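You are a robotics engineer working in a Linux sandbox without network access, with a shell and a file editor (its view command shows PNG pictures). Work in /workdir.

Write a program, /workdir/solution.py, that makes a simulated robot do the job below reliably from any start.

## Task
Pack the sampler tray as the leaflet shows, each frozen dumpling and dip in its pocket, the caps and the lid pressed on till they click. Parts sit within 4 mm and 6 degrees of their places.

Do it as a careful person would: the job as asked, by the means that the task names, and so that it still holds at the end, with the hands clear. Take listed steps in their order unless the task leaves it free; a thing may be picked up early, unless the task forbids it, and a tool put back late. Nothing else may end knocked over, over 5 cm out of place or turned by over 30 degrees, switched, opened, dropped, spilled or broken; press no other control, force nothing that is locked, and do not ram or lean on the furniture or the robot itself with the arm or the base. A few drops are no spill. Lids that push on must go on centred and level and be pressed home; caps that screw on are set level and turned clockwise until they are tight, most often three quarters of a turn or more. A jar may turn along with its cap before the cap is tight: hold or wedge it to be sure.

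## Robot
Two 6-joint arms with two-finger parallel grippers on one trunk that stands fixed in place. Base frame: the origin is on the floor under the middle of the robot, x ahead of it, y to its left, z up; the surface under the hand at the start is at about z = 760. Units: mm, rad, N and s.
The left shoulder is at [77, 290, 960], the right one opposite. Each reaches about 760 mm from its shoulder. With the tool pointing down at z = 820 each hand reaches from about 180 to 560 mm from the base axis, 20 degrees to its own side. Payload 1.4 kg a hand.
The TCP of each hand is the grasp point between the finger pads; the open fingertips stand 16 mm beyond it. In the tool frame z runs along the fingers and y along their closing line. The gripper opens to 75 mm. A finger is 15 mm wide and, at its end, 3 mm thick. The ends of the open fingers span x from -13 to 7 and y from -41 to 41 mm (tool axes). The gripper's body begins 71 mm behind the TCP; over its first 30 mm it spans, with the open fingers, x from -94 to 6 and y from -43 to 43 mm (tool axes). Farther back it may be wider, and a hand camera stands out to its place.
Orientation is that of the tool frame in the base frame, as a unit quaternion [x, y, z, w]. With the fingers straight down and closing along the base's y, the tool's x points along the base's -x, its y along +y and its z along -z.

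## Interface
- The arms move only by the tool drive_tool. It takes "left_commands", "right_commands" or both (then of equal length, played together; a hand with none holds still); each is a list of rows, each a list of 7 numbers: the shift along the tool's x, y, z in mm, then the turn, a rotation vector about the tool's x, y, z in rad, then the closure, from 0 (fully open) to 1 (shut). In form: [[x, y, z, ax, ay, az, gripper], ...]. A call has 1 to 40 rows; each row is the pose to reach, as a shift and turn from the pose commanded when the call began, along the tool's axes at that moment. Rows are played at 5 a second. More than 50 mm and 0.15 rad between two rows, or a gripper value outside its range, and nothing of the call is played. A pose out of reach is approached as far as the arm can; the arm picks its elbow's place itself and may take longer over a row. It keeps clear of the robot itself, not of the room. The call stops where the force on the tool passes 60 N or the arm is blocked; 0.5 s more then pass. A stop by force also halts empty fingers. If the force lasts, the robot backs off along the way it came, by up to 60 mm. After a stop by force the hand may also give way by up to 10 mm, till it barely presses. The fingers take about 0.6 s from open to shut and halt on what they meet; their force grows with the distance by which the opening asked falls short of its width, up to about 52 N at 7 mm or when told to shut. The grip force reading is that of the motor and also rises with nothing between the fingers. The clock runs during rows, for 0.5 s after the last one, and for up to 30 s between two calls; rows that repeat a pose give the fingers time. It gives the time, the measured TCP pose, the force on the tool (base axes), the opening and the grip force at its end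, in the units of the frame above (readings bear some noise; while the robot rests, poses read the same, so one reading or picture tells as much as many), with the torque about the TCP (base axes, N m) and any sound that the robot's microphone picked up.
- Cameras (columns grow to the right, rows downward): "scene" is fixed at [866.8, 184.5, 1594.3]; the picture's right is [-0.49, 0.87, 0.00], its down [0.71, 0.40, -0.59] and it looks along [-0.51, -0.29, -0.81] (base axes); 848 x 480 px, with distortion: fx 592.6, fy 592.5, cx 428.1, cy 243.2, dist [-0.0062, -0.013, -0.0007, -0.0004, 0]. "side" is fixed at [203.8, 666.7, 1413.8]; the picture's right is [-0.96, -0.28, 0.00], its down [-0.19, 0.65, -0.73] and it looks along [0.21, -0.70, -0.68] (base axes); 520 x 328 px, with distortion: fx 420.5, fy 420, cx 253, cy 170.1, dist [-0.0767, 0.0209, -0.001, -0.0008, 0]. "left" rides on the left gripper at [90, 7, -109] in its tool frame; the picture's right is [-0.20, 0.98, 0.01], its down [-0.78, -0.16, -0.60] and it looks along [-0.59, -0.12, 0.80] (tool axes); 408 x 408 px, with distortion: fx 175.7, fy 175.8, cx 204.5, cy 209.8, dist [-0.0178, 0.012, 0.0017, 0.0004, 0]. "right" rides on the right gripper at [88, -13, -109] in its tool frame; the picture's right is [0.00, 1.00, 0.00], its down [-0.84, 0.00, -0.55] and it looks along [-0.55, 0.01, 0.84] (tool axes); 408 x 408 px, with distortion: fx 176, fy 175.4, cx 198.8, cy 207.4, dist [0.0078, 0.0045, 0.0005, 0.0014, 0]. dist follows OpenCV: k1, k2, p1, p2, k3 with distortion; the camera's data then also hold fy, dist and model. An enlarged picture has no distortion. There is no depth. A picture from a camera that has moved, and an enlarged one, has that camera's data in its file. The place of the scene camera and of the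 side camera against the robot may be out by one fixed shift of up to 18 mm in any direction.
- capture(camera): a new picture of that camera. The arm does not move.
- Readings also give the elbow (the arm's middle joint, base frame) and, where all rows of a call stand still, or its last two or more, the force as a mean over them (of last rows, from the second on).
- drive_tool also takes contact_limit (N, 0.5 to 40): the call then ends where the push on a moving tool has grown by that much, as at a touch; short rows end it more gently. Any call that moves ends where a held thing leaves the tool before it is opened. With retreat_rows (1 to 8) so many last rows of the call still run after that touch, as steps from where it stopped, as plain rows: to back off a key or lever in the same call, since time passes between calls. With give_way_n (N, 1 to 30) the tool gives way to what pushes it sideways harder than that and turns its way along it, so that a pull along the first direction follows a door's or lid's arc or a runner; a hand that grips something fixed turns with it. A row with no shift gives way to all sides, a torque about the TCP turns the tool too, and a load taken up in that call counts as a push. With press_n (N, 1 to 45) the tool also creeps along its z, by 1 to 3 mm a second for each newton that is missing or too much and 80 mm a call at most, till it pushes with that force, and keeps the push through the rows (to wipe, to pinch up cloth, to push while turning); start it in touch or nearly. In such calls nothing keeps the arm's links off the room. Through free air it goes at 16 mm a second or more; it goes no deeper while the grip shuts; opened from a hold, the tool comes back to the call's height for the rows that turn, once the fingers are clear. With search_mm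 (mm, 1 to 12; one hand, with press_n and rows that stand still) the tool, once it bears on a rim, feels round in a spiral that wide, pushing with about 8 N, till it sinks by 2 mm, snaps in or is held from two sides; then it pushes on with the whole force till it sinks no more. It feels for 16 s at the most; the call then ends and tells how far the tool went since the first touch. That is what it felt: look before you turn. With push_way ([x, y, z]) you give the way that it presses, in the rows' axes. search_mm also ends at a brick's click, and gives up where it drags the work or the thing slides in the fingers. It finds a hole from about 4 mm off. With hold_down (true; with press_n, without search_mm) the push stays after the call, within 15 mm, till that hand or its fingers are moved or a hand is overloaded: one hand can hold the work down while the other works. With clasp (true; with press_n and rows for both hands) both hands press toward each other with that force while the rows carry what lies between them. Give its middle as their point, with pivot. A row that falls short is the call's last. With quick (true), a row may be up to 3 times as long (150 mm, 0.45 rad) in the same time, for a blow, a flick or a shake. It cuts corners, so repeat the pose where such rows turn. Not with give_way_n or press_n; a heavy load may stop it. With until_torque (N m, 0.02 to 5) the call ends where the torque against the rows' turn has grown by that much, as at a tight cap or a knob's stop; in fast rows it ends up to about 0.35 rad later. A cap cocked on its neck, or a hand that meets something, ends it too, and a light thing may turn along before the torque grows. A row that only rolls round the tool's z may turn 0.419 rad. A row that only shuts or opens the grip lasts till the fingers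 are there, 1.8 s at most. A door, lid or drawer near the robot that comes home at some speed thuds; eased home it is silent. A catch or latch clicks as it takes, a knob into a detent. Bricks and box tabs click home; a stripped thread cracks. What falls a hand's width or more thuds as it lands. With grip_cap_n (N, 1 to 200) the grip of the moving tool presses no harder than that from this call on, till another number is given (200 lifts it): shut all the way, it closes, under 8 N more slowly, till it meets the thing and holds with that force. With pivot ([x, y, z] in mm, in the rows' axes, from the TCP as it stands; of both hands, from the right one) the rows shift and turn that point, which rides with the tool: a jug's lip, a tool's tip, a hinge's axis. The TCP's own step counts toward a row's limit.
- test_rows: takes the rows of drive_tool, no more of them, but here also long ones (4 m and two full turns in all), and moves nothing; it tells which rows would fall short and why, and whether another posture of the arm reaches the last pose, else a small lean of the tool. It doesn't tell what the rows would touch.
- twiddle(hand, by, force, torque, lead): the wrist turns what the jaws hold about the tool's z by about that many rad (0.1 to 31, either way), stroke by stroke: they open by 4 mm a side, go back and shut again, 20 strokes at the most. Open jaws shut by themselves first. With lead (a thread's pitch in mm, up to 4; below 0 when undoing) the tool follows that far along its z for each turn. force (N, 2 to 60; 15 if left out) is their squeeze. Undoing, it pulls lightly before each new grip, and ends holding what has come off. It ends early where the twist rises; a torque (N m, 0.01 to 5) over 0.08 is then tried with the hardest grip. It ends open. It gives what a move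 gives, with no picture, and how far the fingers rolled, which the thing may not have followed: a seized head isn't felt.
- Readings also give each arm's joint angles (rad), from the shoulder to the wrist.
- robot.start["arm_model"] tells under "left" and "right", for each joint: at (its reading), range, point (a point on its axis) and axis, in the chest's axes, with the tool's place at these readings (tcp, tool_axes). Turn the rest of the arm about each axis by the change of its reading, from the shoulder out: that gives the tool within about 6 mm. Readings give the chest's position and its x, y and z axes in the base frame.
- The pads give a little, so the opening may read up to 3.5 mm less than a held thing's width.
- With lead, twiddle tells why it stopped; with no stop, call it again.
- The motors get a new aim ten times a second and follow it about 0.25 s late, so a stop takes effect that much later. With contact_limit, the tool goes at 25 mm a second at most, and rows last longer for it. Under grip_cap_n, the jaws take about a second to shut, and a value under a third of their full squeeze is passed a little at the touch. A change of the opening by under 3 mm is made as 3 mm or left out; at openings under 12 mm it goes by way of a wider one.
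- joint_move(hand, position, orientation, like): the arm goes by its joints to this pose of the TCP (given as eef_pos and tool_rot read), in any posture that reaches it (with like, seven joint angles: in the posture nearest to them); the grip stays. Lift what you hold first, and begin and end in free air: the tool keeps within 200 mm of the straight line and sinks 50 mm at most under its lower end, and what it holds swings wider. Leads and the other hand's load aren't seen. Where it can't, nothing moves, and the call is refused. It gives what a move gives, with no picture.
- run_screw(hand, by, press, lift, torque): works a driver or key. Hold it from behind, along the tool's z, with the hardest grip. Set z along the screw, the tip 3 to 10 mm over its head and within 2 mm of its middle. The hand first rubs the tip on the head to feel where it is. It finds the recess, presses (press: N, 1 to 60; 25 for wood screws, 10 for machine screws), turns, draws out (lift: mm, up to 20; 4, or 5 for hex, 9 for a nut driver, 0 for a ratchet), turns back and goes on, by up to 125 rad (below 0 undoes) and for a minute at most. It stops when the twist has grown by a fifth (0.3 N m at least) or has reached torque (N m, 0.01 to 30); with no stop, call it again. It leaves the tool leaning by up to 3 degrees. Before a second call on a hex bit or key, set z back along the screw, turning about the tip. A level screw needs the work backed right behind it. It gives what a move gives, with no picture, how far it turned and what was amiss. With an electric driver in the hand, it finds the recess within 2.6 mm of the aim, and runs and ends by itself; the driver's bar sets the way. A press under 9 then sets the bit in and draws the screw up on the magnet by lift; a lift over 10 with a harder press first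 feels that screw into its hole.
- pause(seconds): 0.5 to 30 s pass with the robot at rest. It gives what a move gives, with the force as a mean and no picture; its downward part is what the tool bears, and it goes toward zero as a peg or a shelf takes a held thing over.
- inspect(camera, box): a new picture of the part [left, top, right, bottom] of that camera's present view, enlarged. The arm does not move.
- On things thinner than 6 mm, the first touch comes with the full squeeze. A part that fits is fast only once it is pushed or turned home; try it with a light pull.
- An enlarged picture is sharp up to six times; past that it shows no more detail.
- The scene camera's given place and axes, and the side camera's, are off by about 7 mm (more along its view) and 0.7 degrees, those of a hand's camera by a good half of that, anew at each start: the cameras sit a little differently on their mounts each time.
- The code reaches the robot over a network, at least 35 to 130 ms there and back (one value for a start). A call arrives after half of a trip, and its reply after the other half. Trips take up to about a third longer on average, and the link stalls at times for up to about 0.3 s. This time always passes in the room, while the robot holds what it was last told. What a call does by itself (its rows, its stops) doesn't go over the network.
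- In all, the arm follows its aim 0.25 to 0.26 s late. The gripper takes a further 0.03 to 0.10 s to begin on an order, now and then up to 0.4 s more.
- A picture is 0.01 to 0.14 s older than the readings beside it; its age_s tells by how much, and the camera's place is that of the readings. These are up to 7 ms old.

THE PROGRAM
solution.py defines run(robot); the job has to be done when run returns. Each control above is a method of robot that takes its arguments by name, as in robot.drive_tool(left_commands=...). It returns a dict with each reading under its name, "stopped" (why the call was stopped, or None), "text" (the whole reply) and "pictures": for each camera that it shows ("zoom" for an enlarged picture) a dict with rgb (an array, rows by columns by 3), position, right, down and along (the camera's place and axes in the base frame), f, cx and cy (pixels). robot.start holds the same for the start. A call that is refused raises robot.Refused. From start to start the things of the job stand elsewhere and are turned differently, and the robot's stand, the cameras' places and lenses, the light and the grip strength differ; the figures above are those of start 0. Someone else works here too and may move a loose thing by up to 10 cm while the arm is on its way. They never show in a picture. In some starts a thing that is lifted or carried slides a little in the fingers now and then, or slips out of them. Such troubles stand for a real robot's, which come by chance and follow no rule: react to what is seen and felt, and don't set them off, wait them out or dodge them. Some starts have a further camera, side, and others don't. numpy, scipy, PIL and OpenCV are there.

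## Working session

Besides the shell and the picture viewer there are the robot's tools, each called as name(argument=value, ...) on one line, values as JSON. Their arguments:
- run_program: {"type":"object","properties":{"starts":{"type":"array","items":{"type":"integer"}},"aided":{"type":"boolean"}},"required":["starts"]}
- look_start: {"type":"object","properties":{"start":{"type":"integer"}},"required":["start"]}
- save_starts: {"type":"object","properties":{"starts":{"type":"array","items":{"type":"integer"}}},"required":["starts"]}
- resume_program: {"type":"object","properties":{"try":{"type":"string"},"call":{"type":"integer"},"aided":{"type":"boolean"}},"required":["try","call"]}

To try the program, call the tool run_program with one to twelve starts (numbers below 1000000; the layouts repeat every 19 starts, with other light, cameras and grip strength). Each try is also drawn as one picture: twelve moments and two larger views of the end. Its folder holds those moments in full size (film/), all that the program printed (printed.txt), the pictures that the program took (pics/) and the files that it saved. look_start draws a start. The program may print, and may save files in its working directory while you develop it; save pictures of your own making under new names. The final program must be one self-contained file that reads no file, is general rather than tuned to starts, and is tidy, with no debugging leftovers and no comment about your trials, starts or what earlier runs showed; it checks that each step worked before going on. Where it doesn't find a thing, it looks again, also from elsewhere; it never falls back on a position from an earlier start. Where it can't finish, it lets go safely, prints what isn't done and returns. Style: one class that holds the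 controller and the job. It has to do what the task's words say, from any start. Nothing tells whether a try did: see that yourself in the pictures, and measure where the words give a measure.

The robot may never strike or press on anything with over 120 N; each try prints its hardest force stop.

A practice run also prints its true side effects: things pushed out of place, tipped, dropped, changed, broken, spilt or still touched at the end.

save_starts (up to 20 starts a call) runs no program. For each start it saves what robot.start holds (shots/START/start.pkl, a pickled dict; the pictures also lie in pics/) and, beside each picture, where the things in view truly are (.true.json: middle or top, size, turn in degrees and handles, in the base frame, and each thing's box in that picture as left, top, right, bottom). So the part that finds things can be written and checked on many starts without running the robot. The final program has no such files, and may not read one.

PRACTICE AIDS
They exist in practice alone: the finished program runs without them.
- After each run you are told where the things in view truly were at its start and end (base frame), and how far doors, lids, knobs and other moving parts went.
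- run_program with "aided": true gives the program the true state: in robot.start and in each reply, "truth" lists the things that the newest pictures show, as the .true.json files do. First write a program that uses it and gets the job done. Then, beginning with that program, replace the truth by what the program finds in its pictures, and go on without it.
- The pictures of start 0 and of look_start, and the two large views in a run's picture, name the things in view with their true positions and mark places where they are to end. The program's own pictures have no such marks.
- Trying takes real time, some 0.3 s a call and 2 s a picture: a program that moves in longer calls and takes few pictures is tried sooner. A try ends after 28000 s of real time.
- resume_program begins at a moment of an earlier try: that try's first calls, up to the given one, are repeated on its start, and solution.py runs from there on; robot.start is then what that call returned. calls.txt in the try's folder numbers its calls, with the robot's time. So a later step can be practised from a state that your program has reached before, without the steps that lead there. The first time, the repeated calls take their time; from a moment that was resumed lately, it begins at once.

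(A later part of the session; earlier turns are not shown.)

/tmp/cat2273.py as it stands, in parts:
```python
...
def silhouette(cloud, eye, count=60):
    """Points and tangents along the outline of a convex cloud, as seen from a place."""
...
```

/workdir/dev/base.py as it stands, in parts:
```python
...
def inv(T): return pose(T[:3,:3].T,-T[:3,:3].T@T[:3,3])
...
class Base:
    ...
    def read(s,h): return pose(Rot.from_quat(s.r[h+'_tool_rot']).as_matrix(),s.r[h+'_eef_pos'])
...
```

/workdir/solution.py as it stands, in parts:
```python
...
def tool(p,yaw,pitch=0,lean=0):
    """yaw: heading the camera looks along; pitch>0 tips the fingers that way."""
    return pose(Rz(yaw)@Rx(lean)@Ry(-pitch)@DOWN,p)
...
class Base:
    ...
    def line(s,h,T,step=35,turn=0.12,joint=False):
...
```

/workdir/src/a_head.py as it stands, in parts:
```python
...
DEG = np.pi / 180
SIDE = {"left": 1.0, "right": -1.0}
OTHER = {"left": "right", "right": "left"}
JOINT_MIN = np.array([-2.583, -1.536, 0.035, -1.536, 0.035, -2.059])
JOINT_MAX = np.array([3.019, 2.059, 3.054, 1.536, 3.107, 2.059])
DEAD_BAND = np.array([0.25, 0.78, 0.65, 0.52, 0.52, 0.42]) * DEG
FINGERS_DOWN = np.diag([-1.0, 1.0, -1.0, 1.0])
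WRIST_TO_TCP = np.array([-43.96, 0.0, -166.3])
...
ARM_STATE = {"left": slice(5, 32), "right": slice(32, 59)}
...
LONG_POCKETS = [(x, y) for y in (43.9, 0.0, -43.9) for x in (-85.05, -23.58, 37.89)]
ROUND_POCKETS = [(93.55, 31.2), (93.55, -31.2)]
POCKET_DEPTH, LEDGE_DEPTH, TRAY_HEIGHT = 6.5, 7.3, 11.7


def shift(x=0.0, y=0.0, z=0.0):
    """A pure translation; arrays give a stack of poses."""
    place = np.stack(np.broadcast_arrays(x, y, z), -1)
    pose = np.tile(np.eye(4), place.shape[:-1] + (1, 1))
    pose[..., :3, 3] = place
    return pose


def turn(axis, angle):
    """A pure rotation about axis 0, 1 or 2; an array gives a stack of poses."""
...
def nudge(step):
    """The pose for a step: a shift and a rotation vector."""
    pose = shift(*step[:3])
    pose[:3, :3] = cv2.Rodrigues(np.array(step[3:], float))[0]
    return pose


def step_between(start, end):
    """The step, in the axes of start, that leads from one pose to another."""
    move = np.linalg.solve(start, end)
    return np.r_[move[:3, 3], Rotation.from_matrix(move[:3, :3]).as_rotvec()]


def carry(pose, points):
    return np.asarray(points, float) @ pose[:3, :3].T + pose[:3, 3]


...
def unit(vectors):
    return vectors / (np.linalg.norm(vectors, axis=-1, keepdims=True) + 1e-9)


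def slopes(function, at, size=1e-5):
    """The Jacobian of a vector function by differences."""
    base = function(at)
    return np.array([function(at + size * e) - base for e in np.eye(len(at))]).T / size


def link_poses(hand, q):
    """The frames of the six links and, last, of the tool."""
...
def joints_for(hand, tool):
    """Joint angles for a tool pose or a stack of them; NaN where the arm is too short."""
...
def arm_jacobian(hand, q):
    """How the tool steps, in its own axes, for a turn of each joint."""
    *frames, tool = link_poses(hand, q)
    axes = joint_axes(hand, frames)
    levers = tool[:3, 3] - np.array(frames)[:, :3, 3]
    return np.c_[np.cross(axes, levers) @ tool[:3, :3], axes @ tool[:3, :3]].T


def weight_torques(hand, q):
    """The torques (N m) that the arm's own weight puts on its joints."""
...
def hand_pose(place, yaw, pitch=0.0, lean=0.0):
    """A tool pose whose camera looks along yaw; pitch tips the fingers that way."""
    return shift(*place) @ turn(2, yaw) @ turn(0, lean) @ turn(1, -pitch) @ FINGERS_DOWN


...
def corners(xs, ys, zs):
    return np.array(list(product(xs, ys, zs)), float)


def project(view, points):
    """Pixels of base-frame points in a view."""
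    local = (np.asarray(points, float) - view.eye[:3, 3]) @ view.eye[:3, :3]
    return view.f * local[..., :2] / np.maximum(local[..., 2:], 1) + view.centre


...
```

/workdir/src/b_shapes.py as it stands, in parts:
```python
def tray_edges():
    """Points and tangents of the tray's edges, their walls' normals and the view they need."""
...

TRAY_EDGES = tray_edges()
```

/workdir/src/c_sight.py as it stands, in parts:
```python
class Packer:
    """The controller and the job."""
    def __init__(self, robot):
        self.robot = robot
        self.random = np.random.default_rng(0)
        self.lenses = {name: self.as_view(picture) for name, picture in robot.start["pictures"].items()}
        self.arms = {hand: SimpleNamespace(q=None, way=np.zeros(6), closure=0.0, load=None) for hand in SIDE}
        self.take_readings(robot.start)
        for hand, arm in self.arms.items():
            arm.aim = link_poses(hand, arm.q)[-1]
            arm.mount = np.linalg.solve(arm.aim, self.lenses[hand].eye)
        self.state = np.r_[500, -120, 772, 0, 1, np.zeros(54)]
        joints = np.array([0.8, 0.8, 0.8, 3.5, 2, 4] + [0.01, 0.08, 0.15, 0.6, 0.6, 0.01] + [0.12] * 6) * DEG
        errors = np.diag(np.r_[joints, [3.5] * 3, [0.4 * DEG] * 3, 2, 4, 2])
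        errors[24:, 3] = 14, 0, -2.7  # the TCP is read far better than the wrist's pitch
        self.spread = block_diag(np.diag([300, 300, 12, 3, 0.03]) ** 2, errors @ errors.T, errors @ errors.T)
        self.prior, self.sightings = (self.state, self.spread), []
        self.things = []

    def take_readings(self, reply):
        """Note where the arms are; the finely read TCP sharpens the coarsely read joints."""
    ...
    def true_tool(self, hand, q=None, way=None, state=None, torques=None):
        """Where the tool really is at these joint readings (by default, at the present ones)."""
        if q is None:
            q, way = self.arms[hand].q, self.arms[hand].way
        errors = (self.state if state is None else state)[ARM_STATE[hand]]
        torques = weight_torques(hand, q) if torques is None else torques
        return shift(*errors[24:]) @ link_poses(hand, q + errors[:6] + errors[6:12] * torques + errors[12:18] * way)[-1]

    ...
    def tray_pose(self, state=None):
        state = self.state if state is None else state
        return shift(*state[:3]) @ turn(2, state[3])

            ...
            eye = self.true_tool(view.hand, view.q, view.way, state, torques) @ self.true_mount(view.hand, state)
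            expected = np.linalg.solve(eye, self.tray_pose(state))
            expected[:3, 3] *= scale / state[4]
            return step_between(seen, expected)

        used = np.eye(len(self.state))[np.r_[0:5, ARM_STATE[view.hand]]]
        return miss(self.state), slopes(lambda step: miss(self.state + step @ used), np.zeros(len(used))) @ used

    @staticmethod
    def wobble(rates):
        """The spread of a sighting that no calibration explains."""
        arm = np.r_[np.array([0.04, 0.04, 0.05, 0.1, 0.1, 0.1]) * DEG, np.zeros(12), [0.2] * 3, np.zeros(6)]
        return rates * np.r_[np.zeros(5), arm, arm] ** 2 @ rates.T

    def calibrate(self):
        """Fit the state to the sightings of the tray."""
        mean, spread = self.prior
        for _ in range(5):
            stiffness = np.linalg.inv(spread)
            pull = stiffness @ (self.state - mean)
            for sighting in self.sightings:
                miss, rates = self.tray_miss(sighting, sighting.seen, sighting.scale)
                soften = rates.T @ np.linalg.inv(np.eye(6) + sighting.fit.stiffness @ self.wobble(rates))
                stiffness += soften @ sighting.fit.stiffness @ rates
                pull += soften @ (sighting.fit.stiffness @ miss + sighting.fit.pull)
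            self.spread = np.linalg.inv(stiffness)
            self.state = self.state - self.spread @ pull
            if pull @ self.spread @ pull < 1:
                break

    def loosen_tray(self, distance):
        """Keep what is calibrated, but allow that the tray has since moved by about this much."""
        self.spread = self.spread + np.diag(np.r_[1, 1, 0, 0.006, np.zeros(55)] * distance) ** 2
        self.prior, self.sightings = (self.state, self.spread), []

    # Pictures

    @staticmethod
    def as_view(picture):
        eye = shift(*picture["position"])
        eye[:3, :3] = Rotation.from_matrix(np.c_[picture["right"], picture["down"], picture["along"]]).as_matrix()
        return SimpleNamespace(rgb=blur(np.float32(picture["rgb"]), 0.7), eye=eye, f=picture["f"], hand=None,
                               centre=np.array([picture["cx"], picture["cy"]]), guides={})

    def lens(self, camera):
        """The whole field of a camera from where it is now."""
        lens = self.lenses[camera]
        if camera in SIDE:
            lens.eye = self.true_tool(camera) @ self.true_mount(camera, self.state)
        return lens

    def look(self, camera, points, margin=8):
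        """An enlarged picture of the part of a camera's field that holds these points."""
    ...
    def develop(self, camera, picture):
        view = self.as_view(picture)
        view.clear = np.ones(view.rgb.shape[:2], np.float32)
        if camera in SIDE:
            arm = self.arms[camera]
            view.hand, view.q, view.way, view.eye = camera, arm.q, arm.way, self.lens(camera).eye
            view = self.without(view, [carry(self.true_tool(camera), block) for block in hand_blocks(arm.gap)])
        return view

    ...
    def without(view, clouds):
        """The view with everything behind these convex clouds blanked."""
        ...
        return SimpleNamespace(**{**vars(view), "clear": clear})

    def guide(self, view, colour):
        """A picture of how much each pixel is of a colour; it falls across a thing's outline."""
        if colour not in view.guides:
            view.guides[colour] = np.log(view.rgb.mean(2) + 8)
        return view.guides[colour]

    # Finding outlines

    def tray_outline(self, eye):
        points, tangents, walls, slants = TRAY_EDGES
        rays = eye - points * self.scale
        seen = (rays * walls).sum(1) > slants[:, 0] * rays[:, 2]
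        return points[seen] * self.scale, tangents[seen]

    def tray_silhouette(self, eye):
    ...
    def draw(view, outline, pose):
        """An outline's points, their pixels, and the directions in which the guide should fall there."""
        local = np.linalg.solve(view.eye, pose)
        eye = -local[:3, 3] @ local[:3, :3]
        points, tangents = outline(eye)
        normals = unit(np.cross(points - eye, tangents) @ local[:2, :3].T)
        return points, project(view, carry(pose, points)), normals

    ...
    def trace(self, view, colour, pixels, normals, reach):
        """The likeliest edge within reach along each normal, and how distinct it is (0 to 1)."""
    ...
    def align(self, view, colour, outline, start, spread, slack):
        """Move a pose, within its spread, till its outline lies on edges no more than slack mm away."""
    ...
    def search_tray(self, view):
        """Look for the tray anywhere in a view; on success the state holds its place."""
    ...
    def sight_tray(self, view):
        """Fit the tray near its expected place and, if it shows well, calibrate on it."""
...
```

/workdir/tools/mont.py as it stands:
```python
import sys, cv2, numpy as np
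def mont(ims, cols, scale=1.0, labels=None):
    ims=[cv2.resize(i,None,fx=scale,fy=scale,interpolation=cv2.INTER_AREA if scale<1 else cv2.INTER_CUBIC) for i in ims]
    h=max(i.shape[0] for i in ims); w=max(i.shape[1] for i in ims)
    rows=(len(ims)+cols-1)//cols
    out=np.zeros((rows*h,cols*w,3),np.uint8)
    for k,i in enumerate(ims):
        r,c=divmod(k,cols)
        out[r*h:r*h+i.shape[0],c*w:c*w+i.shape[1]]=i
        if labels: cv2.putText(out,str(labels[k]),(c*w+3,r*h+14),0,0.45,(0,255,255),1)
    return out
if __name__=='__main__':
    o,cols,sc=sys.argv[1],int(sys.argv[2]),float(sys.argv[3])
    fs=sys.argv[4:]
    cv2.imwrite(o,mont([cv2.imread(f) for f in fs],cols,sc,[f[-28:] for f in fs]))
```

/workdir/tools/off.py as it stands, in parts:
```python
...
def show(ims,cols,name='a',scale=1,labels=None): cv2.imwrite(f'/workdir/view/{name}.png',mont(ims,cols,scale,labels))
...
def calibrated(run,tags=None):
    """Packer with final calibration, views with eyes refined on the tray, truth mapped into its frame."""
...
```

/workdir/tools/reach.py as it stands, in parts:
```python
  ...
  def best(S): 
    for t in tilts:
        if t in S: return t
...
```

View /workdir/view/a.png

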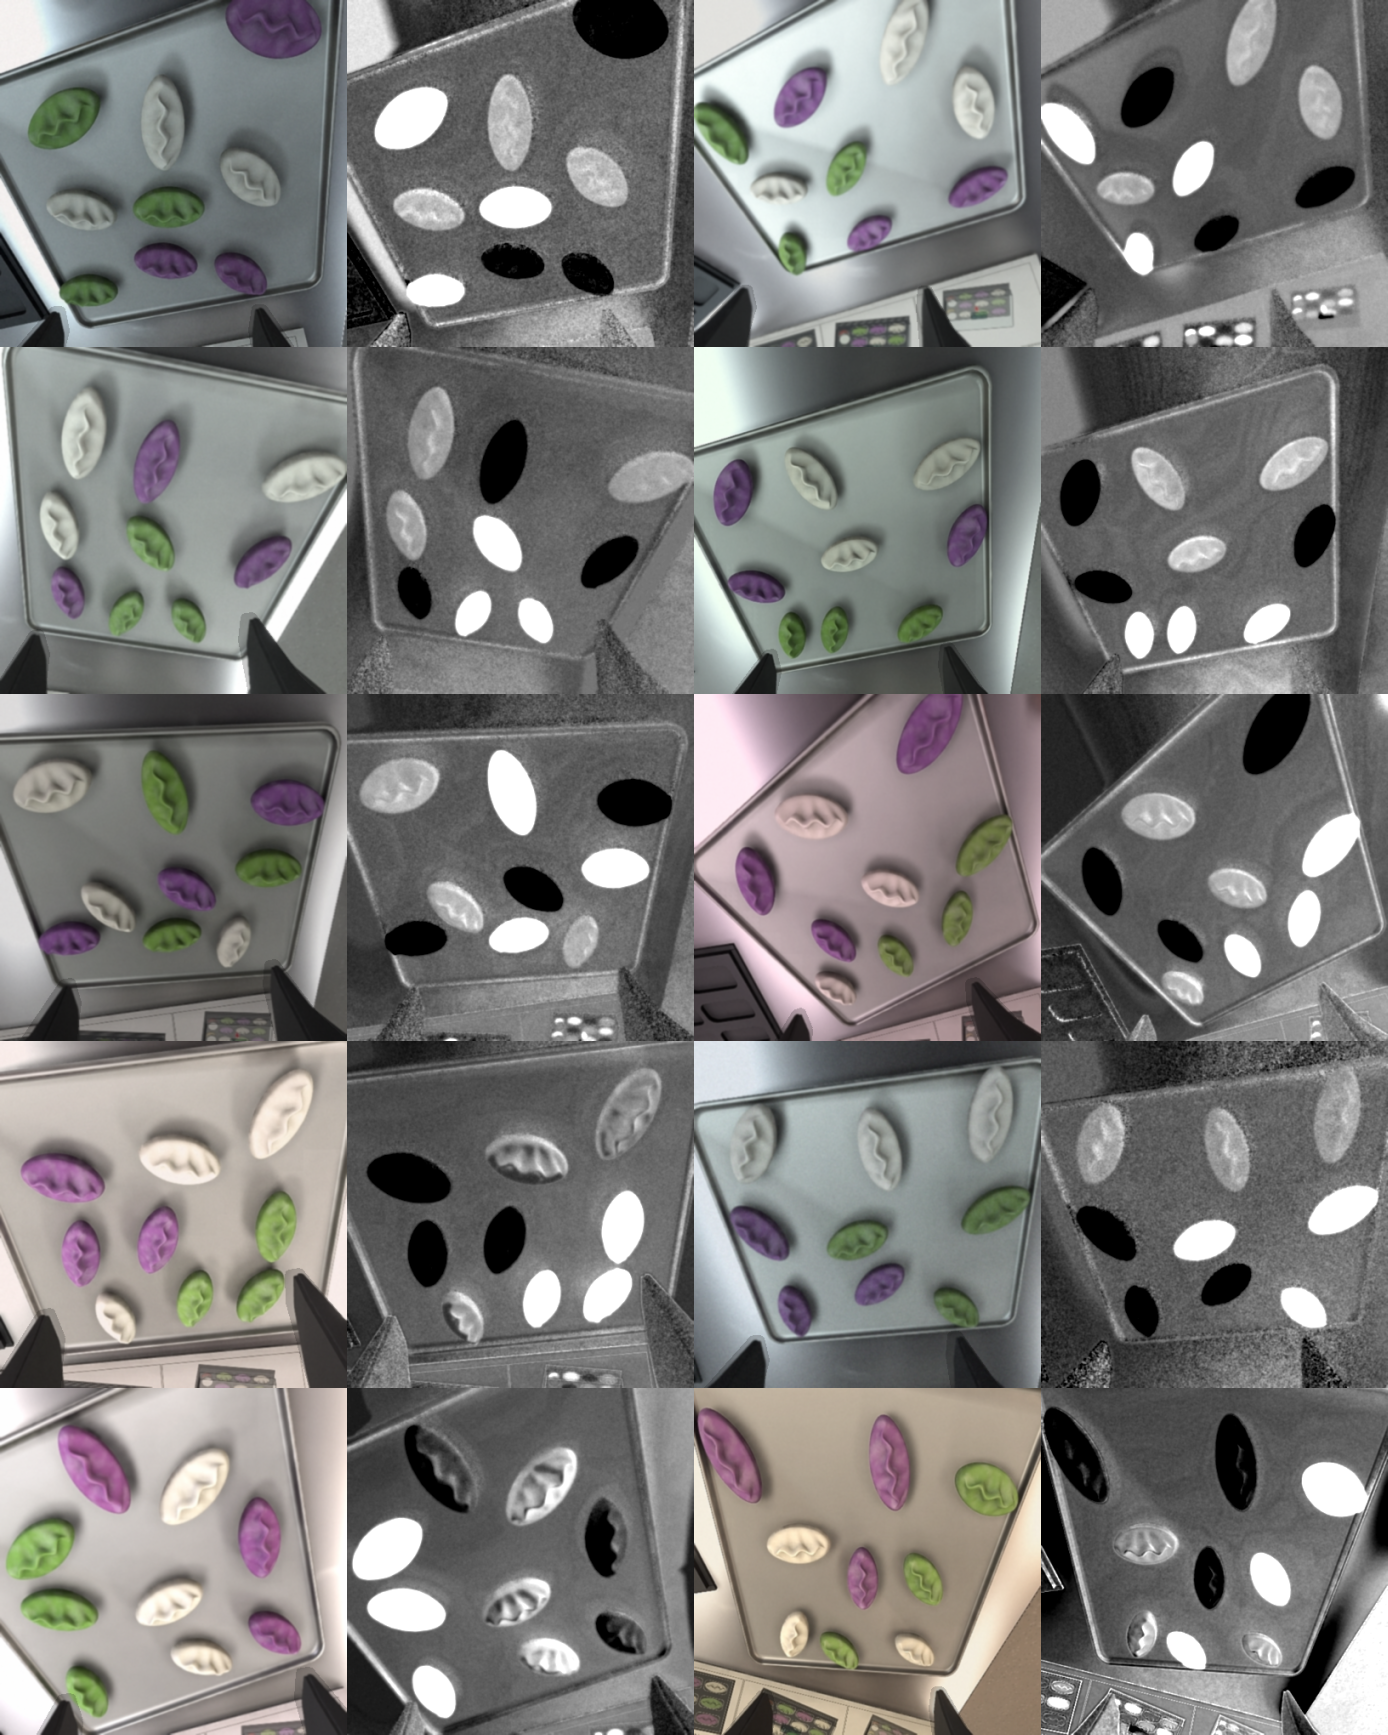

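```bash
cd /workdir/src && python - <<'EOF'
s=open('c_sight.py').read()
a=s.index('    def guide(self');b=s.index('    # Finding outlines')
s=s[:a]+'''    @staticmethod
    def tints(rgb, neutral):
        """Colours as points in a plane: the direction is the hue, the length the saturation."""
        balanced = rgb / np.float32(neutral)
        return balanced @ np.float32([[1, 0], [-0.5, 0.866], [-0.5, -0.866]]) / (balanced.mean(-1, keepdims=True) + 8)

    def neutral(self, rgb, guess=None):
        """The colour that grey has in a picture."""
        colours = rgb[::4, ::4].reshape(-1, 3)
        usable = (colours.min(1) > 30) & (colours.max(1) < 245)
        if guess is not None:
            usable &= np.linalg.norm(self.tints(colours, guess), axis=1) < 0.22
        colours = np.r_[colours[usable], [np.ones(3) if guess is None else guess]]
        return np.median(colours / colours.mean(1, keepdims=True), axis=0)

    @staticmethod
    def guide(view, colour):
        """A picture of how much each pixel is of a colour; it falls across a thing's outline."""
        if colour not in view.guides:
            bright = np.log(view.rgb.mean(2) + 8)
            if colour == "grey":
                guide = bright
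            else:
                hue, strength = COLOURS[colour]
                along, across = np.moveaxis(view.tints @ np.float32(turn(2, hue * DEG)[:2, :2]), -1, 0)
                if colour == "white":
                    guide = 4 * np.clip(along, -0.1, 0.12) + 0.7 * bright - 3 * np.clip(np.hypot(along, across) - 0.2, 0, 0.3)
                else:
                    guide = 1.5 * np.tanh(np.maximum(along - np.abs(across), 0) / strength)
            view.guides[colour] = guide
        return view.guides[colour]

'''+s[b:]
s=s.replace('''        view.clear = np.ones(view.rgb.shape[:2], np.float32)
''','''        view.clear = np.ones(view.rgb.shape[:2], np.float32)
        view.tints = self.tints(view.rgb, self.neutral(view.rgb, self.neutral(self.lenses[camera].rgb)))
''')
open('c_sight.py','w').write(s)
s=open('a_head.py').read()
s=s.replace('''6.5, 7.3, 11.7
''','''6.5, 7.3, 11.7

# Hue (degrees) and saturation of the things' colours.
COLOURS = {"white": (40, 0.06), "green": (93, 0.4), "purple": (285, 0.3),
           "red": (6, 0.8), "yellow": (48, 0.7), "teal": (178, 0.5)}
''')
open('a_head.py','w').write(s)
EOF
cd ../tools && cat > t_shape.py <<'EOF'
from off import *
def lathe(rings,n=32,e=2):
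    t=np.arange(n)*2*np.pi/n;c,s=np.cos(t),np.sin(t);c,s=np.sign(c)*abs(c)**(2/e),np.sign(s)*abs(s)**(2/e)
    return np.vstack([np.c_[a*c,b*s,np.full(n,z)] for z,a,b in rings])
def dump(A,B,z0,pl,pa,pb,H,e):
    R=[(z0*(1-u),A*(1-u**pl)**(1/pl),B*(1-u**pl)**(1/pl)) for u in np.sin(np.linspace(1.45,0,8))]
    R+=[(z0+(H-z0)*u,A*(1-u**2)**(1/pa),B*(1-u**2)**(1/pb)) for u in np.sin(np.linspace(.2,1.45,8))]
    return lathe(R,32,e)
def pot(r0,z0,r1,r2,r3,H): return lathe([(0,r0,r0),(z0,r1,r1),(20,r2,r2),(H-1.3,r3,r3),(H,r3-1.3,r3-1.3)],48)
def cap(r,H): return lathe([(H,r,r)],48)
def lid(a,b,z0,H,r): return (corners((r-a,a-r),(r-b,b-r),(z0+r,H-r))[:,None]+r*unit(corners(*[(-1,0,1)]*3))).reshape(-1,3)
K={'dumpling':(dump,[26.3,13.5,12,2.2,2,1.5,30,2]),'pot':(pot,[15,2,16.7,16.7,15.5,27.3]),'cap':(cap,[18,10.2]),'lid':(lid,[25,7,42,62.4,2])}
O={k:[] for k in K};ims=[]
for run in '20 22 24 27 28 29 31 32 34 37'.split():
    P,V,T=calibrated(run);V=[v for v in V if v.good]
    for t in T:
        k=t['name'].split()[-1]
        if k not in K: continue
        col={'cap':'grey','lid':'teal'}.get(k) or [c for c in COLOURS if c in t['name']][0];cl=K[k][0](*K[k][1])*P.scale;ol=lambda eye:silhouette(cl,eye);obs=[]
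        for v in V:
            res=v.f/np.linalg.norm(t['pose'][:3,3]-v.eye[:3,3])
            if res<(1.1 if k=='dumpling' else .8): continue
            f=P.align(v,col,ol,t['pose'],np.diag([3,3,1,.01,.01,.03])**2,4)
            if f.shown<.9 or f.support<.45: continue
            X,px,n=P.draw(v,ol,f.pose);e,w=P.trace(v,col,px,n,3);obs.append((v,e,n,w,res))
        if len(obs)>=2: O[k].append([t['pose'],P.scale,[(SimpleNamespace(eye=v.eye,f=v.f,centre=v.centre),e,n,w,r) for v,e,n,w,r in obs]])
for k,(fn,g) in K.items():
    g=np.array(g,float);g0=g.copy();sg=np.where(g<3,.5,2.)
    def res(o,cl,d):
        out=[]
        for i,(v,e,n,w,r) in enumerate(o[2]):
            T=o[0]@nudge([d[0],d[1],0,0,0,d[2]/30]);out.append((((project(v,carry(T,cl*o[1]))+d[3+2*i:5+2*i]*r)@n.T).max(0)-(e*n).sum(1))*w/r/.3)
        return np.concatenate(out+[d[3:]/.4,d[:3]/5])
    D=[np.zeros(3+2*len(o[2])) for o in O[k]]
    for it in range(6):
        cl=fn(*g);dcl=[fn(*(g+1e-2*e)) for e in np.eye(len(g))];A=np.diag(1/sg**2);b=(g-g0)/sg**2;R=[]
        for o,d in zip(O[k],D):
            r=res(o,cl,d);w=1/np.sqrt(1+r**2);J=slopes(lambda x:res(o,cl,x),d,1e-2)*w[:,None];Jg=np.array([(res(o,c,d)-r)/1e-2*w for c in dcl]).T
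            d-=np.linalg.lstsq(J,r*w,rcond=None)[0];Jg-=J@np.linalg.lstsq(J,Jg,rcond=None)[0];A+=Jg.T@Jg;b+=Jg.T@(r*w);R.append(r)
        g-=np.linalg.solve(A,b)
    print(k,len(O[k]),sum(len(o[2]) for o in O[k]),g,np.sqrt(np.diag(np.linalg.inv(A))),np.percentile(np.abs(np.concatenate(R))*.3,(50,80,95)))
EOF
time python t_shape.py
```

```text
dumpling 4 10 [25.84 13.72 14.23  2.71  2.17  0.91 30.32  1.84] [0.06 0.04 0.29 0.08 0.19 0.08 0.55 0.01] [0.2  0.55 1.14]
pot 12 72 [14.02  1.41 16.69 16.72 15.3  27.36] [0.3  0.08 0.02 0.01 0.03 0.08] [0.11 0.29 0.84]
cap 12 67 [18.73  9.56] [0.02 0.09] [0.1  0.25 0.57]Traceback (most recent call last):
  File "/workdir/tools/t_shape.py", line 41, in <module>
    print(k,len(O[k]),sum(len(o[2]) for o in O[k]),g,np.sqrt(np.diag(np.linalg.inv(A))),np.percentile(np.abs(np.concatenate(R))*.3,(50,80,95)))
                                                                                                             ~~~~~~~~~~~~~~^^^
ValueError: need at least one array to concatenate

real	0m22.237s
user	0m20.736s
sys	0m0.436s
```

```bash
cd /workdir/tools && sed -i 's/\[26.3,13.5,12,2.2,2,1.5,30,2\]/[26.2,13.6,14,2.6,2.1,1,30.3,1.9]/; s/V=\[v for v in V if v.good\]/V=[v for v in V if v.hand]/; s/if res<(1.1 if k==.dumpling. else .8)/if res<(.9 if k=="dumpling" else .7)/; s/obs.append((v,e,n,w,res))/obs.append((v,e,n,w,res));c=crop(v,carry(f.pose,cl),200);ims.append((k,res,over(img(c,.9),P,c,ol,f.pose),"%.2f"%f.support))/' t_shape.py && cat >> t_shape.py <<'EOF'
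I=sum([sorted([i for i in ims if i[0]==k],key=lambda i:-i[1])[:n] for k,n in(('dumpling',32),('lid',8),('pot',4),('cap',4))],[])
show([i[2] for i in I],8,'a',1,[i[3] for i in I])
EOF
python t_shape.py
```

```text
dumpling 23 60 [25.9  13.9  14.88  2.57  1.9   0.66 32.3   1.82] [0.02 0.02 0.14 0.03 0.05 0.01 0.14 0.01] [0.19 0.57 1.32]
pot 18 93 [13.74  1.37 16.64 16.7  15.28 27.32] [0.26 0.07 0.02 0.01 0.02 0.07] [0.13 0.35 1.25]
cap 14 79 [18.75  9.55] [0.01 0.08] [0.11 0.27 0.58]
lid 2 4 [26.29  7.13 43.12 62.02  2.47] [0.57 0.06 1.52 1.45 0.3 ] [0.15 0.39 0.94]
```

View /workdir/view/a.png

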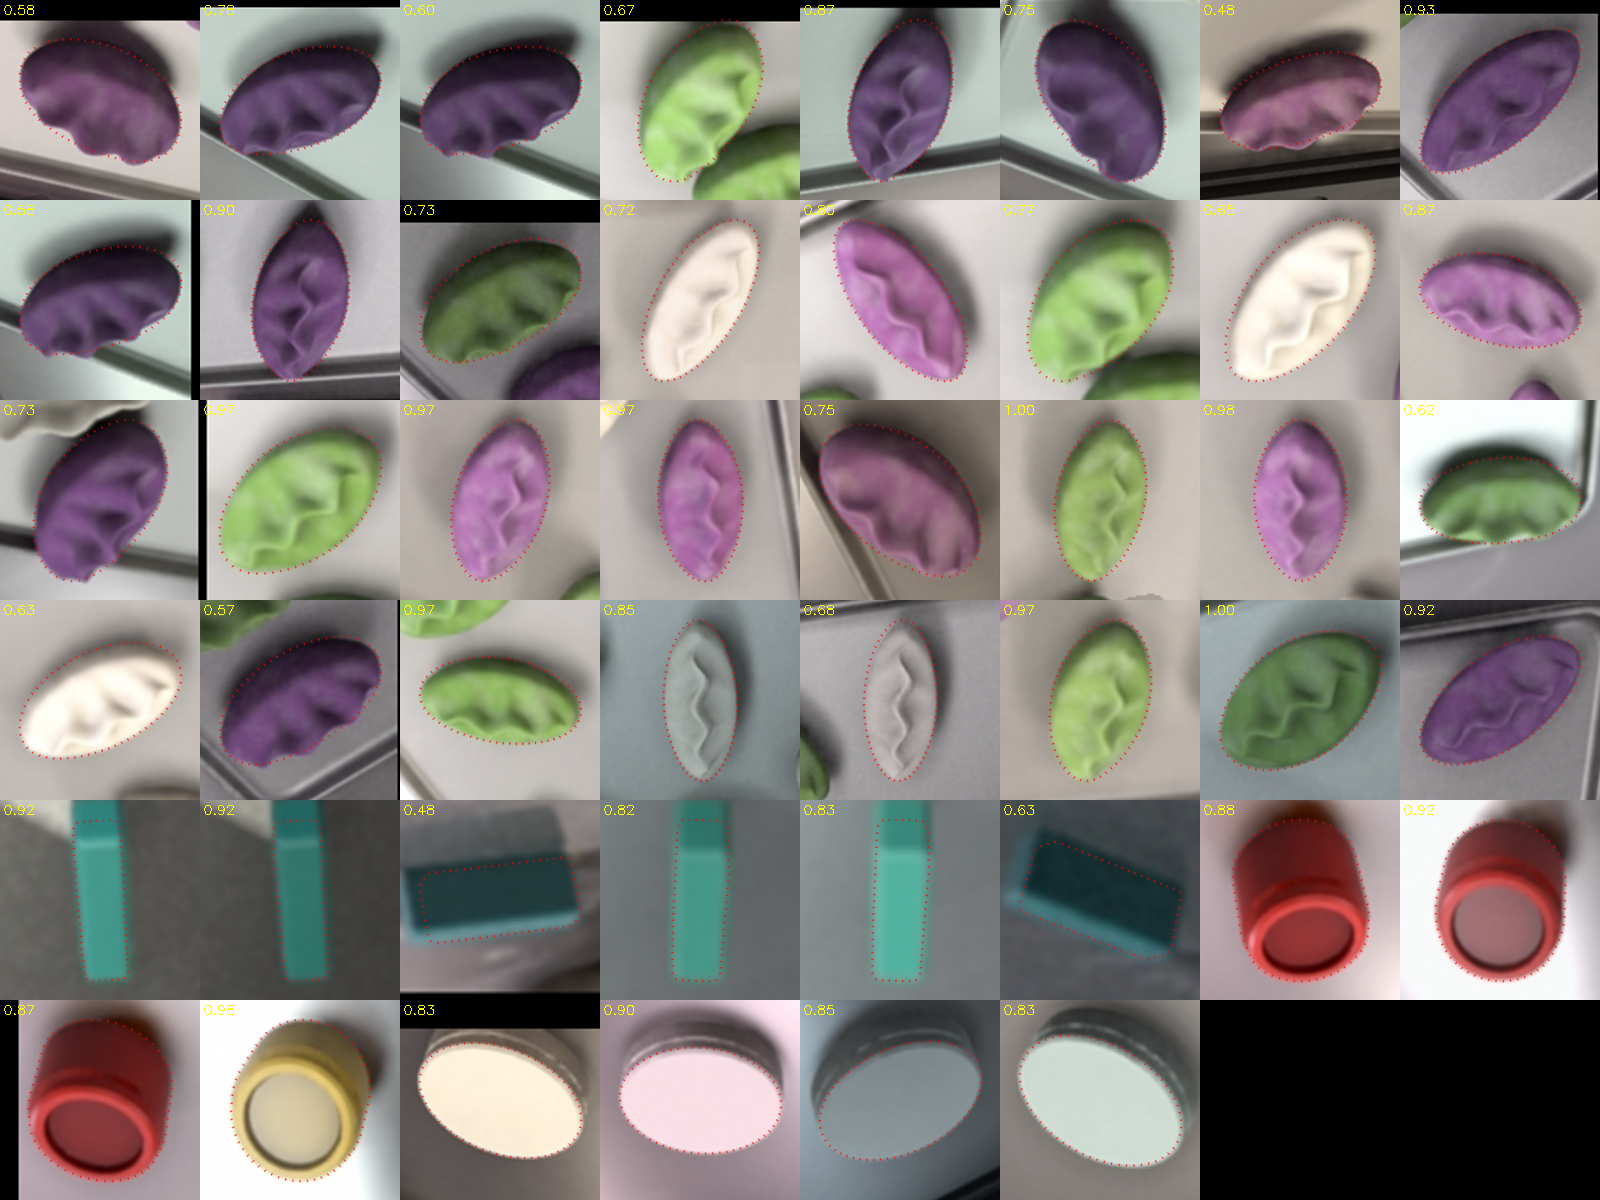

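```bash
cd /workdir/src && python - <<'EOF'
s=open('b_shapes.py').read()
s=s.replace('''TRAY_EDGES = tray_edges()
''','''def lathe(rings, squareness=2.0):
    """A cloud of level ovals, each given as height, half length and half width."""
    circle = np.c_[np.cos(np.arange(40) * 9 * DEG), np.sin(np.arange(40) * 9 * DEG)]
    oval = np.sign(circle) * np.abs(circle) ** (2 / squareness)
    return np.vstack([np.c_[oval * halves, np.full(40, z)] for z, *halves in rings])


def dumpling_cloud():
    levels = np.sin(np.linspace(0, 1.45, 8))
    belly = [(14.7 * (1 - u), *np.array([26.0, 13.8]) * (1 - u ** 2.6) ** (1 / 2.6)) for u in levels]
    crest = [(14.7 + 16.5 * u, 26.0 * (1 - u * u) ** 0.5, 13.8 * (1 - u * u) ** 1.35) for u in levels[1:]]
    return lathe(belly + crest, 1.83)


TRAY_EDGES = tray_edges()

# For each kind of part at scale 1, from the middle of its foot: the cloud whose outline shows, half its
# length and width and its height, the turns that leave it the same, the height at which it is gripped,
# how far the fingertips reach below that, its width there and the squeeze that it gets.
DUMPLING = SimpleNamespace(name="dumpling", cloud=dumpling_cloud(), size=(26.3, 13.6, 30.3), turns=2,
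                           waist=14.5, bite=7.0, width=27.2, squeeze=6)
POT = SimpleNamespace(name="pot", cloud=lathe([(0, 14), (1.4, 16.7), (20, 16.7), (26, 15.3), (27.3, 14)]),
                      size=(16.7, 16.7, 27.3), turns=18, waist=16.0, bite=6.0, width=33.4, squeeze=12)
CAP = SimpleNamespace(name="cap", cloud=lathe([(9.6, 18.7)]), size=(18.7, 18.7, 10.3), turns=18,
                      waist=7.0, bite=4.5, width=37.4, squeeze=10)
LID = SimpleNamespace(name="lid", size=(124.6, 74.0, 62.4), turns=2, waist=54.0, bite=8.0, width=14.3, squeeze=30,
                      cloud=(corners((-26.5, 26.5), (-5.1, 5.1), (43, 60.4))[:, None]
                             + 2 * unit(corners(*[(-1, 0, 1)] * 3))).reshape(-1, 3))
''')
open('b_shapes.py','w').write(s)
EOF
cat > e_motion.py <<'EOF'
    # Moving

    def readings_for(self, hand, tool):
        """The joint readings at which the tool really has this pose, or each of a stack of poses."""
        errors = self.state[ARM_STATE[hand]]
        q = joints_for(hand, shift(*-errors[24:]) @ tool) - errors[:6]
        return q - errors[6:12] * weight_torques(hand, q if q.ndim == 1 else self.arms[hand].q)

    def play(self, hand, aims, **options):
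        """Send the tool through these commanded poses; False if something stopped it."""
        arm, poses = self.arms[hand], []
        for aim in aims:
            start = poses[-1] if poses else arm.aim
            step = step_between(start, aim)
            parts = int(max(np.linalg.norm(step[:3]) / 48, np.linalg.norm(step[3:]) / 0.145)) + 1
            poses += [start @ nudge(step * (part + 1) / parts) for part in range(parts)]
        for first in range(0, len(poses), 40):
            rows = [[*step_between(arm.aim, pose).tolist(), arm.closure] for pose in poses[first:first + 40]]
            self.take_readings(self.robot.drive_tool(**{hand + "_commands": rows}, **options))
            arm.aim = poses[first:first + 40][-1]
            if self.reply["stopped"]:
                arm.aim = link_poses(hand, arm.q)[-1]
                return False
        return True

    def follow(self, hand, path, learn=0.5, **options):
        """Go through joint readings in free air, leading each joint by the lag that its friction causes."""
        arm, aims, ways = self.arms[hand], [], np.zeros(6)
        for before, q in zip([arm.q, *path], path):
            ways = np.where(np.abs(q - before) > 2e-4, np.sign(q - before), ways)
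            aims.append(q + arm.lags.mean(0) + ways * (arm.lags[1] - arm.lags[0]) / 2)
        if not self.play(hand, [link_poses(hand, q)[-1] for q in aims + aims[-1:]], **options):
            return False
        arm.lags += learn * (aims[-1] - arm.q - arm.lags) * [ways < 0, ways > 0]
        arm.lags = np.clip(arm.lags, -3 * DEAD_BAND, 3 * DEAD_BAND)
        return True

    @staticmethod
    def sweep(hand, start, end):
        """Joint readings along a straight way in joint space, a row's length apart."""
        step = step_between(link_poses(hand, start)[-1], link_poses(hand, end)[-1])
        rows = int(max(np.linalg.norm(step[:3]) / 36, np.linalg.norm(step[3:]) / 0.12, np.abs(end - start).max() / 0.14)) + 1
        return [start + (end - start) * (row + 1) / rows for row in range(rows)]

    def slide(self, hand, tool, pace=12.0, **options):
        """Move the tool in a straight line, pace mm a row."""
        start = self.true_tool(hand)
        step = step_between(start, tool)
        rows = int(max(np.linalg.norm(step[:3]) / pace, np.linalg.norm(step[3:]) / 0.08)) + 1
        path = [self.readings_for(hand, start @ nudge(step * (row + 1) / rows)) for row in range(rows)]
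        return self.follow(hand, [q for q in path if np.isfinite(q).all()] or [self.arms[hand].q], **options)

    def settle(self, hand, tool, tolerance, tries=6):
        """Bring the tool within tolerance (sideways, in height, in tilt, in yaw) with as few joints as will do."""
        arm = self.arms[hand]
        weigh = block_diag(tool[:3, :3], tool[:3, :3]) / np.array(tolerance)[[0, 0, 1, 2, 2, 3], None]
        for attempt in range(tries + 1):
            miss = weigh @ step_between(self.true_tool(hand), tool)
            if miss @ miss < 1 or attempt == tries:
                return miss @ miss < 1
            rates, choices = weigh @ arm_jacobian(hand, arm.q), []
            for used in list(product((0, 1), repeat=6))[1:]:
                change = np.linalg.lstsq(rates * used, miss, rcond=None)[0] * used
                choices.append((np.sum((miss - rates @ change) ** 2) + np.sum((rates * used * JOINT_JERK) ** 2), change))
            self.follow(hand, [arm.q + min(choices, key=lambda choice: choice[0])[1]], learn=0.7)

    def set_fingers(self, hand, gap, **options):
        arm = self.arms[hand]
        arm.closure = float(np.clip(1 - gap / 75, 0, 1))
        self.play(hand, [arm.aim] * 3, **options)

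EOF
python - <<'EOF'
s=open('/workdir/src/a_head.py').read()
s=s.replace('FINGERS_DOWN = np','JOINT_JERK = np.array([0.04, 0.06, 0.12, 0.06, 0.06, 0.06]) * DEG\nFINGERS_DOWN = np',1)
open('/workdir/src/a_head.py','w').write(s)
s=open('/workdir/src/c_sight.py').read()
s=s.replace('''            arm.aim = link_poses(hand, arm.q)[-1]
''','''            arm.aim, arm.lags = link_poses(hand, arm.q)[-1], np.array([-DEAD_BAND, DEAD_BAND])
''')
open('/workdir/src/c_sight.py','w').write(s)
EOF
cat > /workdir/dev/spy.py <<'EOF'

import pickle, traceback
np.set_printoptions(precision=2,suppress=True,linewidth=200)
class Spy:
    def __init__(s,robot): s.r=robot;s.start=robot.start;s.Refused=robot.Refused;s.log=[];s.tag=None;s.truth=robot.start.get('truth');s.out=open('notes.txt','w');s.last=robot.start
    def note(s,*a): print('%.0f #%d'%(s.last['time_s'],len(s.log)),*a,file=s.out,flush=True)
    def __getattr__(s,name):
        def call(**kw):
            r=getattr(s.r,name)(**kw)
            if 'truth' in r: s.truth=r['truth']
            if name in('inspect','capture'): s.log.append(dict(kind='pic',c=kw['camera'],pic=list(r['pictures'].values())[0],tag=s.tag,truth=r.get('truth'),state=s.P.state.copy()))
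            else:
                s.last=r;s.log.append(dict(kind='move',kw=kw,r={k:v for k,v in r.items() if k not in('pictures','truth')}))
                odd=[l for l in r['text'].split('\n') if not l.startswith(('time_s','chest','left_','right_','left joints','right joints'))]
                if odd or r['stopped']: s.note('TEXT',r['stopped'],odd,[k for k in r if not k.startswith(('time_s','chest','left','right','text','stopped','truth','pictures'))])
            return r
        return call
    def save(s): pickle.dump(dict(log=s.log,start=s.start),open('log.pkl','wb'))
def dbg_img(v): return np.ascontiguousarray(((v.rgb[...,::-1]/255)**.8*255).astype(np.uint8))
def dbg_over(im,v,outline,pose,col=(0,0,255)):
    _,px,n=Packer.draw(v,outline,pose)
    for a,b in zip(np.clip(px,-999,9999),n): cv2.line(im,tuple(np.int32(a*16)),tuple(np.int32((a+1.5*b)*16)),col,1,cv2.LINE_AA,4)
    return im
def st(a,b): return step_between(a,b)/[1,1,1,DEG,DEG,DEG]
EOF
cat > /workdir/dev/x1.py <<'EOF'
def run(robot):
    S=Spy(robot);P=S.P=Packer(S);note=S.note;rng=np.random.default_rng(1)
    T0=[t for t in robot.start['truth'] if 'tilt' in t]
    def ok(h,T,m=.08):
        q=P.readings_for(h,T);return (q>JOINT_MIN+m).all() and (q<JOINT_MAX-m).all() and q[2]>.6
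    def go(h,T): P.follow(h,P.sweep(h,P.arms[h].q,P.readings_for(h,T)))
    park={h:hand_pose((230,450*SIDE[h],1000),0.1*SIDE[h],.25) for h in SIDE}
    box=lambda:carry(P.tray_pose(),corners(np.linspace(-125,125,7),np.linspace(-75,75,5),[0]))
    def tpose(t):
        tr=[t for t in T0 if 'black' in t['name']][0]
        return shift(*(np.array(t['centre'][:2])-tr['centre'][:2]+P.state[:2]),P.table+t['foot_top_z'][0]-tr['foot_top_z'][0])@turn(2,t['yaw']*DEG)
    def tell(name,near):
        L=[t for t in S.truth if name in t['name'] and 'tilt' in t]+[t for t in S.truth if 'black' in t['name']]
        for t in sorted(L[:-1],key=lambda t:np.linalg.norm(t['centre']-near[:3,3]))[:1]+L[-1:]: note('   truth',t['name'],t['centre'],t['yaw'],t['tilt'],t['foot_top_z'],'in tray',st(P.tray_pose(),tpose(t))[[0,1,2,5]])
    def see(h,kind,col,pose,spread,slack,tag,tray=False):
        S.tag=tag;cl=kind.cloud*P.scale;ol=lambda eye:silhouette(cl,eye)
        v=P.look(h,carry(pose,cl),25 if not tray else 70);im=dbg_img(v)
        if tray:
            P.loosen_tray(.3);g=P.sight_tray(P.without(v,[carry(pose,cl)]));dbg_over(im,v,P.tray_outline,P.tray_pose(),(0,255,0));note('   tray',g,P.state[:5],st(P.lens(h).eye,v.eye))
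        f=P.align(v,col,ol,pose,np.diag(spread)**2,slack);dbg_over(im,v,ol,f.pose);cv2.imwrite('v%03d_%s.png'%(len(S.log),tag),im)
        S.log[-1].update(eye=v.eye.copy(),pose=f.pose,thing=kind.name,colour=col)
        note(tag,kind.name,col,'sup %.2f shown %.2f'%(f.support,f.shown),st(pose,f.pose));tell(kind.name if kind is not POT else 'dip',pose)
        return f.pose
    def settle(h,T,tol):
        o=[st(P.true_tool(h),T)[:3]]
        for i in range(8):
            if P.settle(h,T,tol,0): break
            P.settle(h,T,tol,1);o.append(st(P.true_tool(h),T)[:3])
        note('   settle',*[x.round(1) for x in o],st(P.true_tool(h),T)[3:])
    def frc(h): return np.array(P.reply[h+'_wrist_force'])
    def move(t,kind,col,goal):
        A=tpose(t);k=P.scale;best=None
        for pitch in(0,5,10,15,20,25):
            for h in SIDE:
                G=hand_pose((0,0,kind.waist*k),0,pitch*DEG)@shift(z=kind.bite*k-16);R=[]
                for X in(A,P.tray_pose()@goal):
                    c=[(abs(P.readings_for(h,X@turn(2,a)@G)[5]),a) for a in np.arange(kind.turns)*2*np.pi/kind.turns if all(ok(h,shift(z=z)@X@turn(2,a)@G) for z in(0,75))]
                    if c: R.append(min(c))
                if len(R)==2 and (best is None or R[0][0]+R[1][0]<best[0]): best=(R[0][0]+R[1][0],h,G,R[0][1],R[1][1])
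            if best: break
        if not best: note('no way',t['name']);return
        _,h,G,a,b=best;A=A@turn(2,a);goal=goal@turn(2,b);arm=P.arms[h];note('=====',t['name'],h,pitch)
        if np.linalg.norm(st(P.true_tool(OTHER[h]),park[OTHER[h]])[:3])>30: go(OTHER[h],park[OTHER[h]])
        arm.closure=1-(kind.width*k+20)/75;go(h,shift(z=70)@A@G);yw=.1 if kind.turns==2 else 1e-3
        A=see(h,kind,col,A,[5,5,.7,.005,.005,yw],8,'hover')
        P.slide(h,A@G);A=see(h,kind,col,A,[3,3,.7,.005,.005,yw],4,'open');settle(h,A@G,(1,1,2*DEG,1.5*DEG))
        P.set_fingers(h,0,grip_cap_n=kind.squeeze);note('gap',arm.gap,kind.width*k,P.reply[h+'_grip_force']);P.set_fingers(h,0);note('gap',arm.gap,P.reply[h+'_grip_force'])
        A=see(h,kind,col,A,[3,3,.7,.02,.02,yw],4,'shut');H=np.linalg.solve(P.true_tool(h),A);note('   hold',st(np.linalg.inv(G),H))
        P.slide(h,shift(z=75)@A@G);B=P.tray_pose()@goal;go(h,shift(z=70)@B@G);note('gap',arm.gap)
        up={'dumpling':10,'pot':9,'cap':11,'lid':12}[kind.name]
        P.slide(h,shift(z=up)@B@np.linalg.inv(H))
        A=see(h,kind,col,P.true_tool(h)@H,[2,1,.5,.02,.03,yw/3],4,'held',True);H=np.linalg.solve(P.true_tool(h),A);note('   hold',st(np.linalg.inv(G),H))
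        B=P.tray_pose()@goal;E=B@np.linalg.inv(H);settle(h,shift(z=up)@E,(.5,1.5,1.5*DEG,(1.5 if kind is not LID else .2)*DEG))
        for z in np.arange(up-3,-4,-3):
            P.slide(h,shift(z=z)@E,3,learn=0);note('   down',z,st(B,P.true_tool(h)@H),frc(h),arm.gap)
            if st(B,P.true_tool(h)@H)[2]<.7: break
        A=see(h,kind,col,P.true_tool(h)@H,[2,1,1,.02,.03,yw/3],4,'down',True)
        P.set_fingers(h,kind.width*k+10);P.slide(h,shift(z=40)@E)
        A=see(h,kind,col,A,[2,2,1,.02,.03,yw],4,'free',True);note('   result',st(P.tray_pose()@goal,A))
        if kind in(CAP,LID):
            P.set_fingers(h,0,grip_cap_n=20);T=B@hand_pose((0,0,kind.size[2]*k),0,pitch*DEG)@shift(z=-16);z=A[2,3]-B[2,3]+4
            P.slide(h,shift(z=z)@T);settle(h,shift(z=z)@T,(1,1.5,2*DEG,3*DEG))
            for z in(0,-4,-8,-14,-20,-28,-36):
                P.slide(h,shift(z=z)@T,4,learn=0) if z==0 else P.follow(h,[P.readings_for(h,shift(z=z+d)@T) for d in(3,0)],learn=0)
                note('   press',z,P.true_tool(h)[:3,3]-T[:3,3],frc(h))
                if 'click' in P.reply['text'] or frc(h)[2]>45 or P.reply['stopped']: break
            P.slide(h,shift(z=30)@T,learn=0);P.set_fingers(h,60)
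            A=see(h,kind,col,B,[2,2,2,.02,.03,yw],4,'pressed',True);note('   result',st(P.tray_pose()@goal,A))
        P.slide(h,shift(z=75)@E,20)
    try:
        for h in SIDE: go(h,park[h])
        known=False
        for h in('right','left'):
            go(h,hand_pose((320,130*SIDE[h],1010),0,.25));S.tag='first'
            v=P.look(h,corners((350,680),(-400,200),[770]) if not known else box())
            known=P.sight_tray(v) if known else P.search_tray(v);note('tray',known,P.state[:5]);n=0;c=P.state[:3];S.tag='tray'
            while n<7:
                p=c+[-rng.uniform(0,200),SIDE[h]*rng.uniform(-80,220),rng.uniform(90,170)];d=c-p
                T=hand_pose(p,np.arctan2(d[1],d[0]+20)+rng.uniform(-.8,.8),rng.uniform(-.1,.5),rng.uniform(-.3,.3))
                if p[0]<260 or not ok(h,T): continue
                l=P.lens(h);l.eye=T@P.arms[h].mount;uv=project(l,box())
                if ((uv.min(1)>0)&(uv[:,0]<408)&(uv[:,1]<240)).mean()<.85: continue
                n+=1;go(h,T);v=P.look(h,box(),15);note(P.sight_tray(v),v.fit.support,v.fit.surprise)
            if h=='right': go(h,park[h])
        k=P.scale;N=lambda n:[t for t in T0 if n in t['name']]
        for t,c,i in((N('white dump')[0],'white',4),(N('green dump')[0],'green',1),(N('purple dump')[0],'purple',7)): move(t,DUMPLING,c,shift(*np.r_[LONG_POCKETS[i],-6.5]*k))
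        for c,p in zip(('yellow','red'),ROUND_POCKETS): move(N(c+' dip')[0],POT,c,shift(*np.r_[p,-6.5]*k))
        for t,p in zip(N('cap'),ROUND_POCKETS): move(t,CAP,'grey',shift(*np.r_[p,-6.5+27.3-8.3]*k))
        move(N('lid')[0],LID,'teal',shift(z=-7.3*k))
    except Exception: note(traceback.format_exc());print('crashed')
    finally: S.save()
EOF
cat > /workdir/tools/mk.sh <<'EOF'
cd /workdir; if [ "$1" = final ]; then cat src/*.py > solution.py; else cat src/[a-y]_*.py dev/spy.py dev/$1.py > solution.py; fi; python -c "import solution"
EOF
sh /workdir/tools/mk.sh x1
```

```text
(no output)
```

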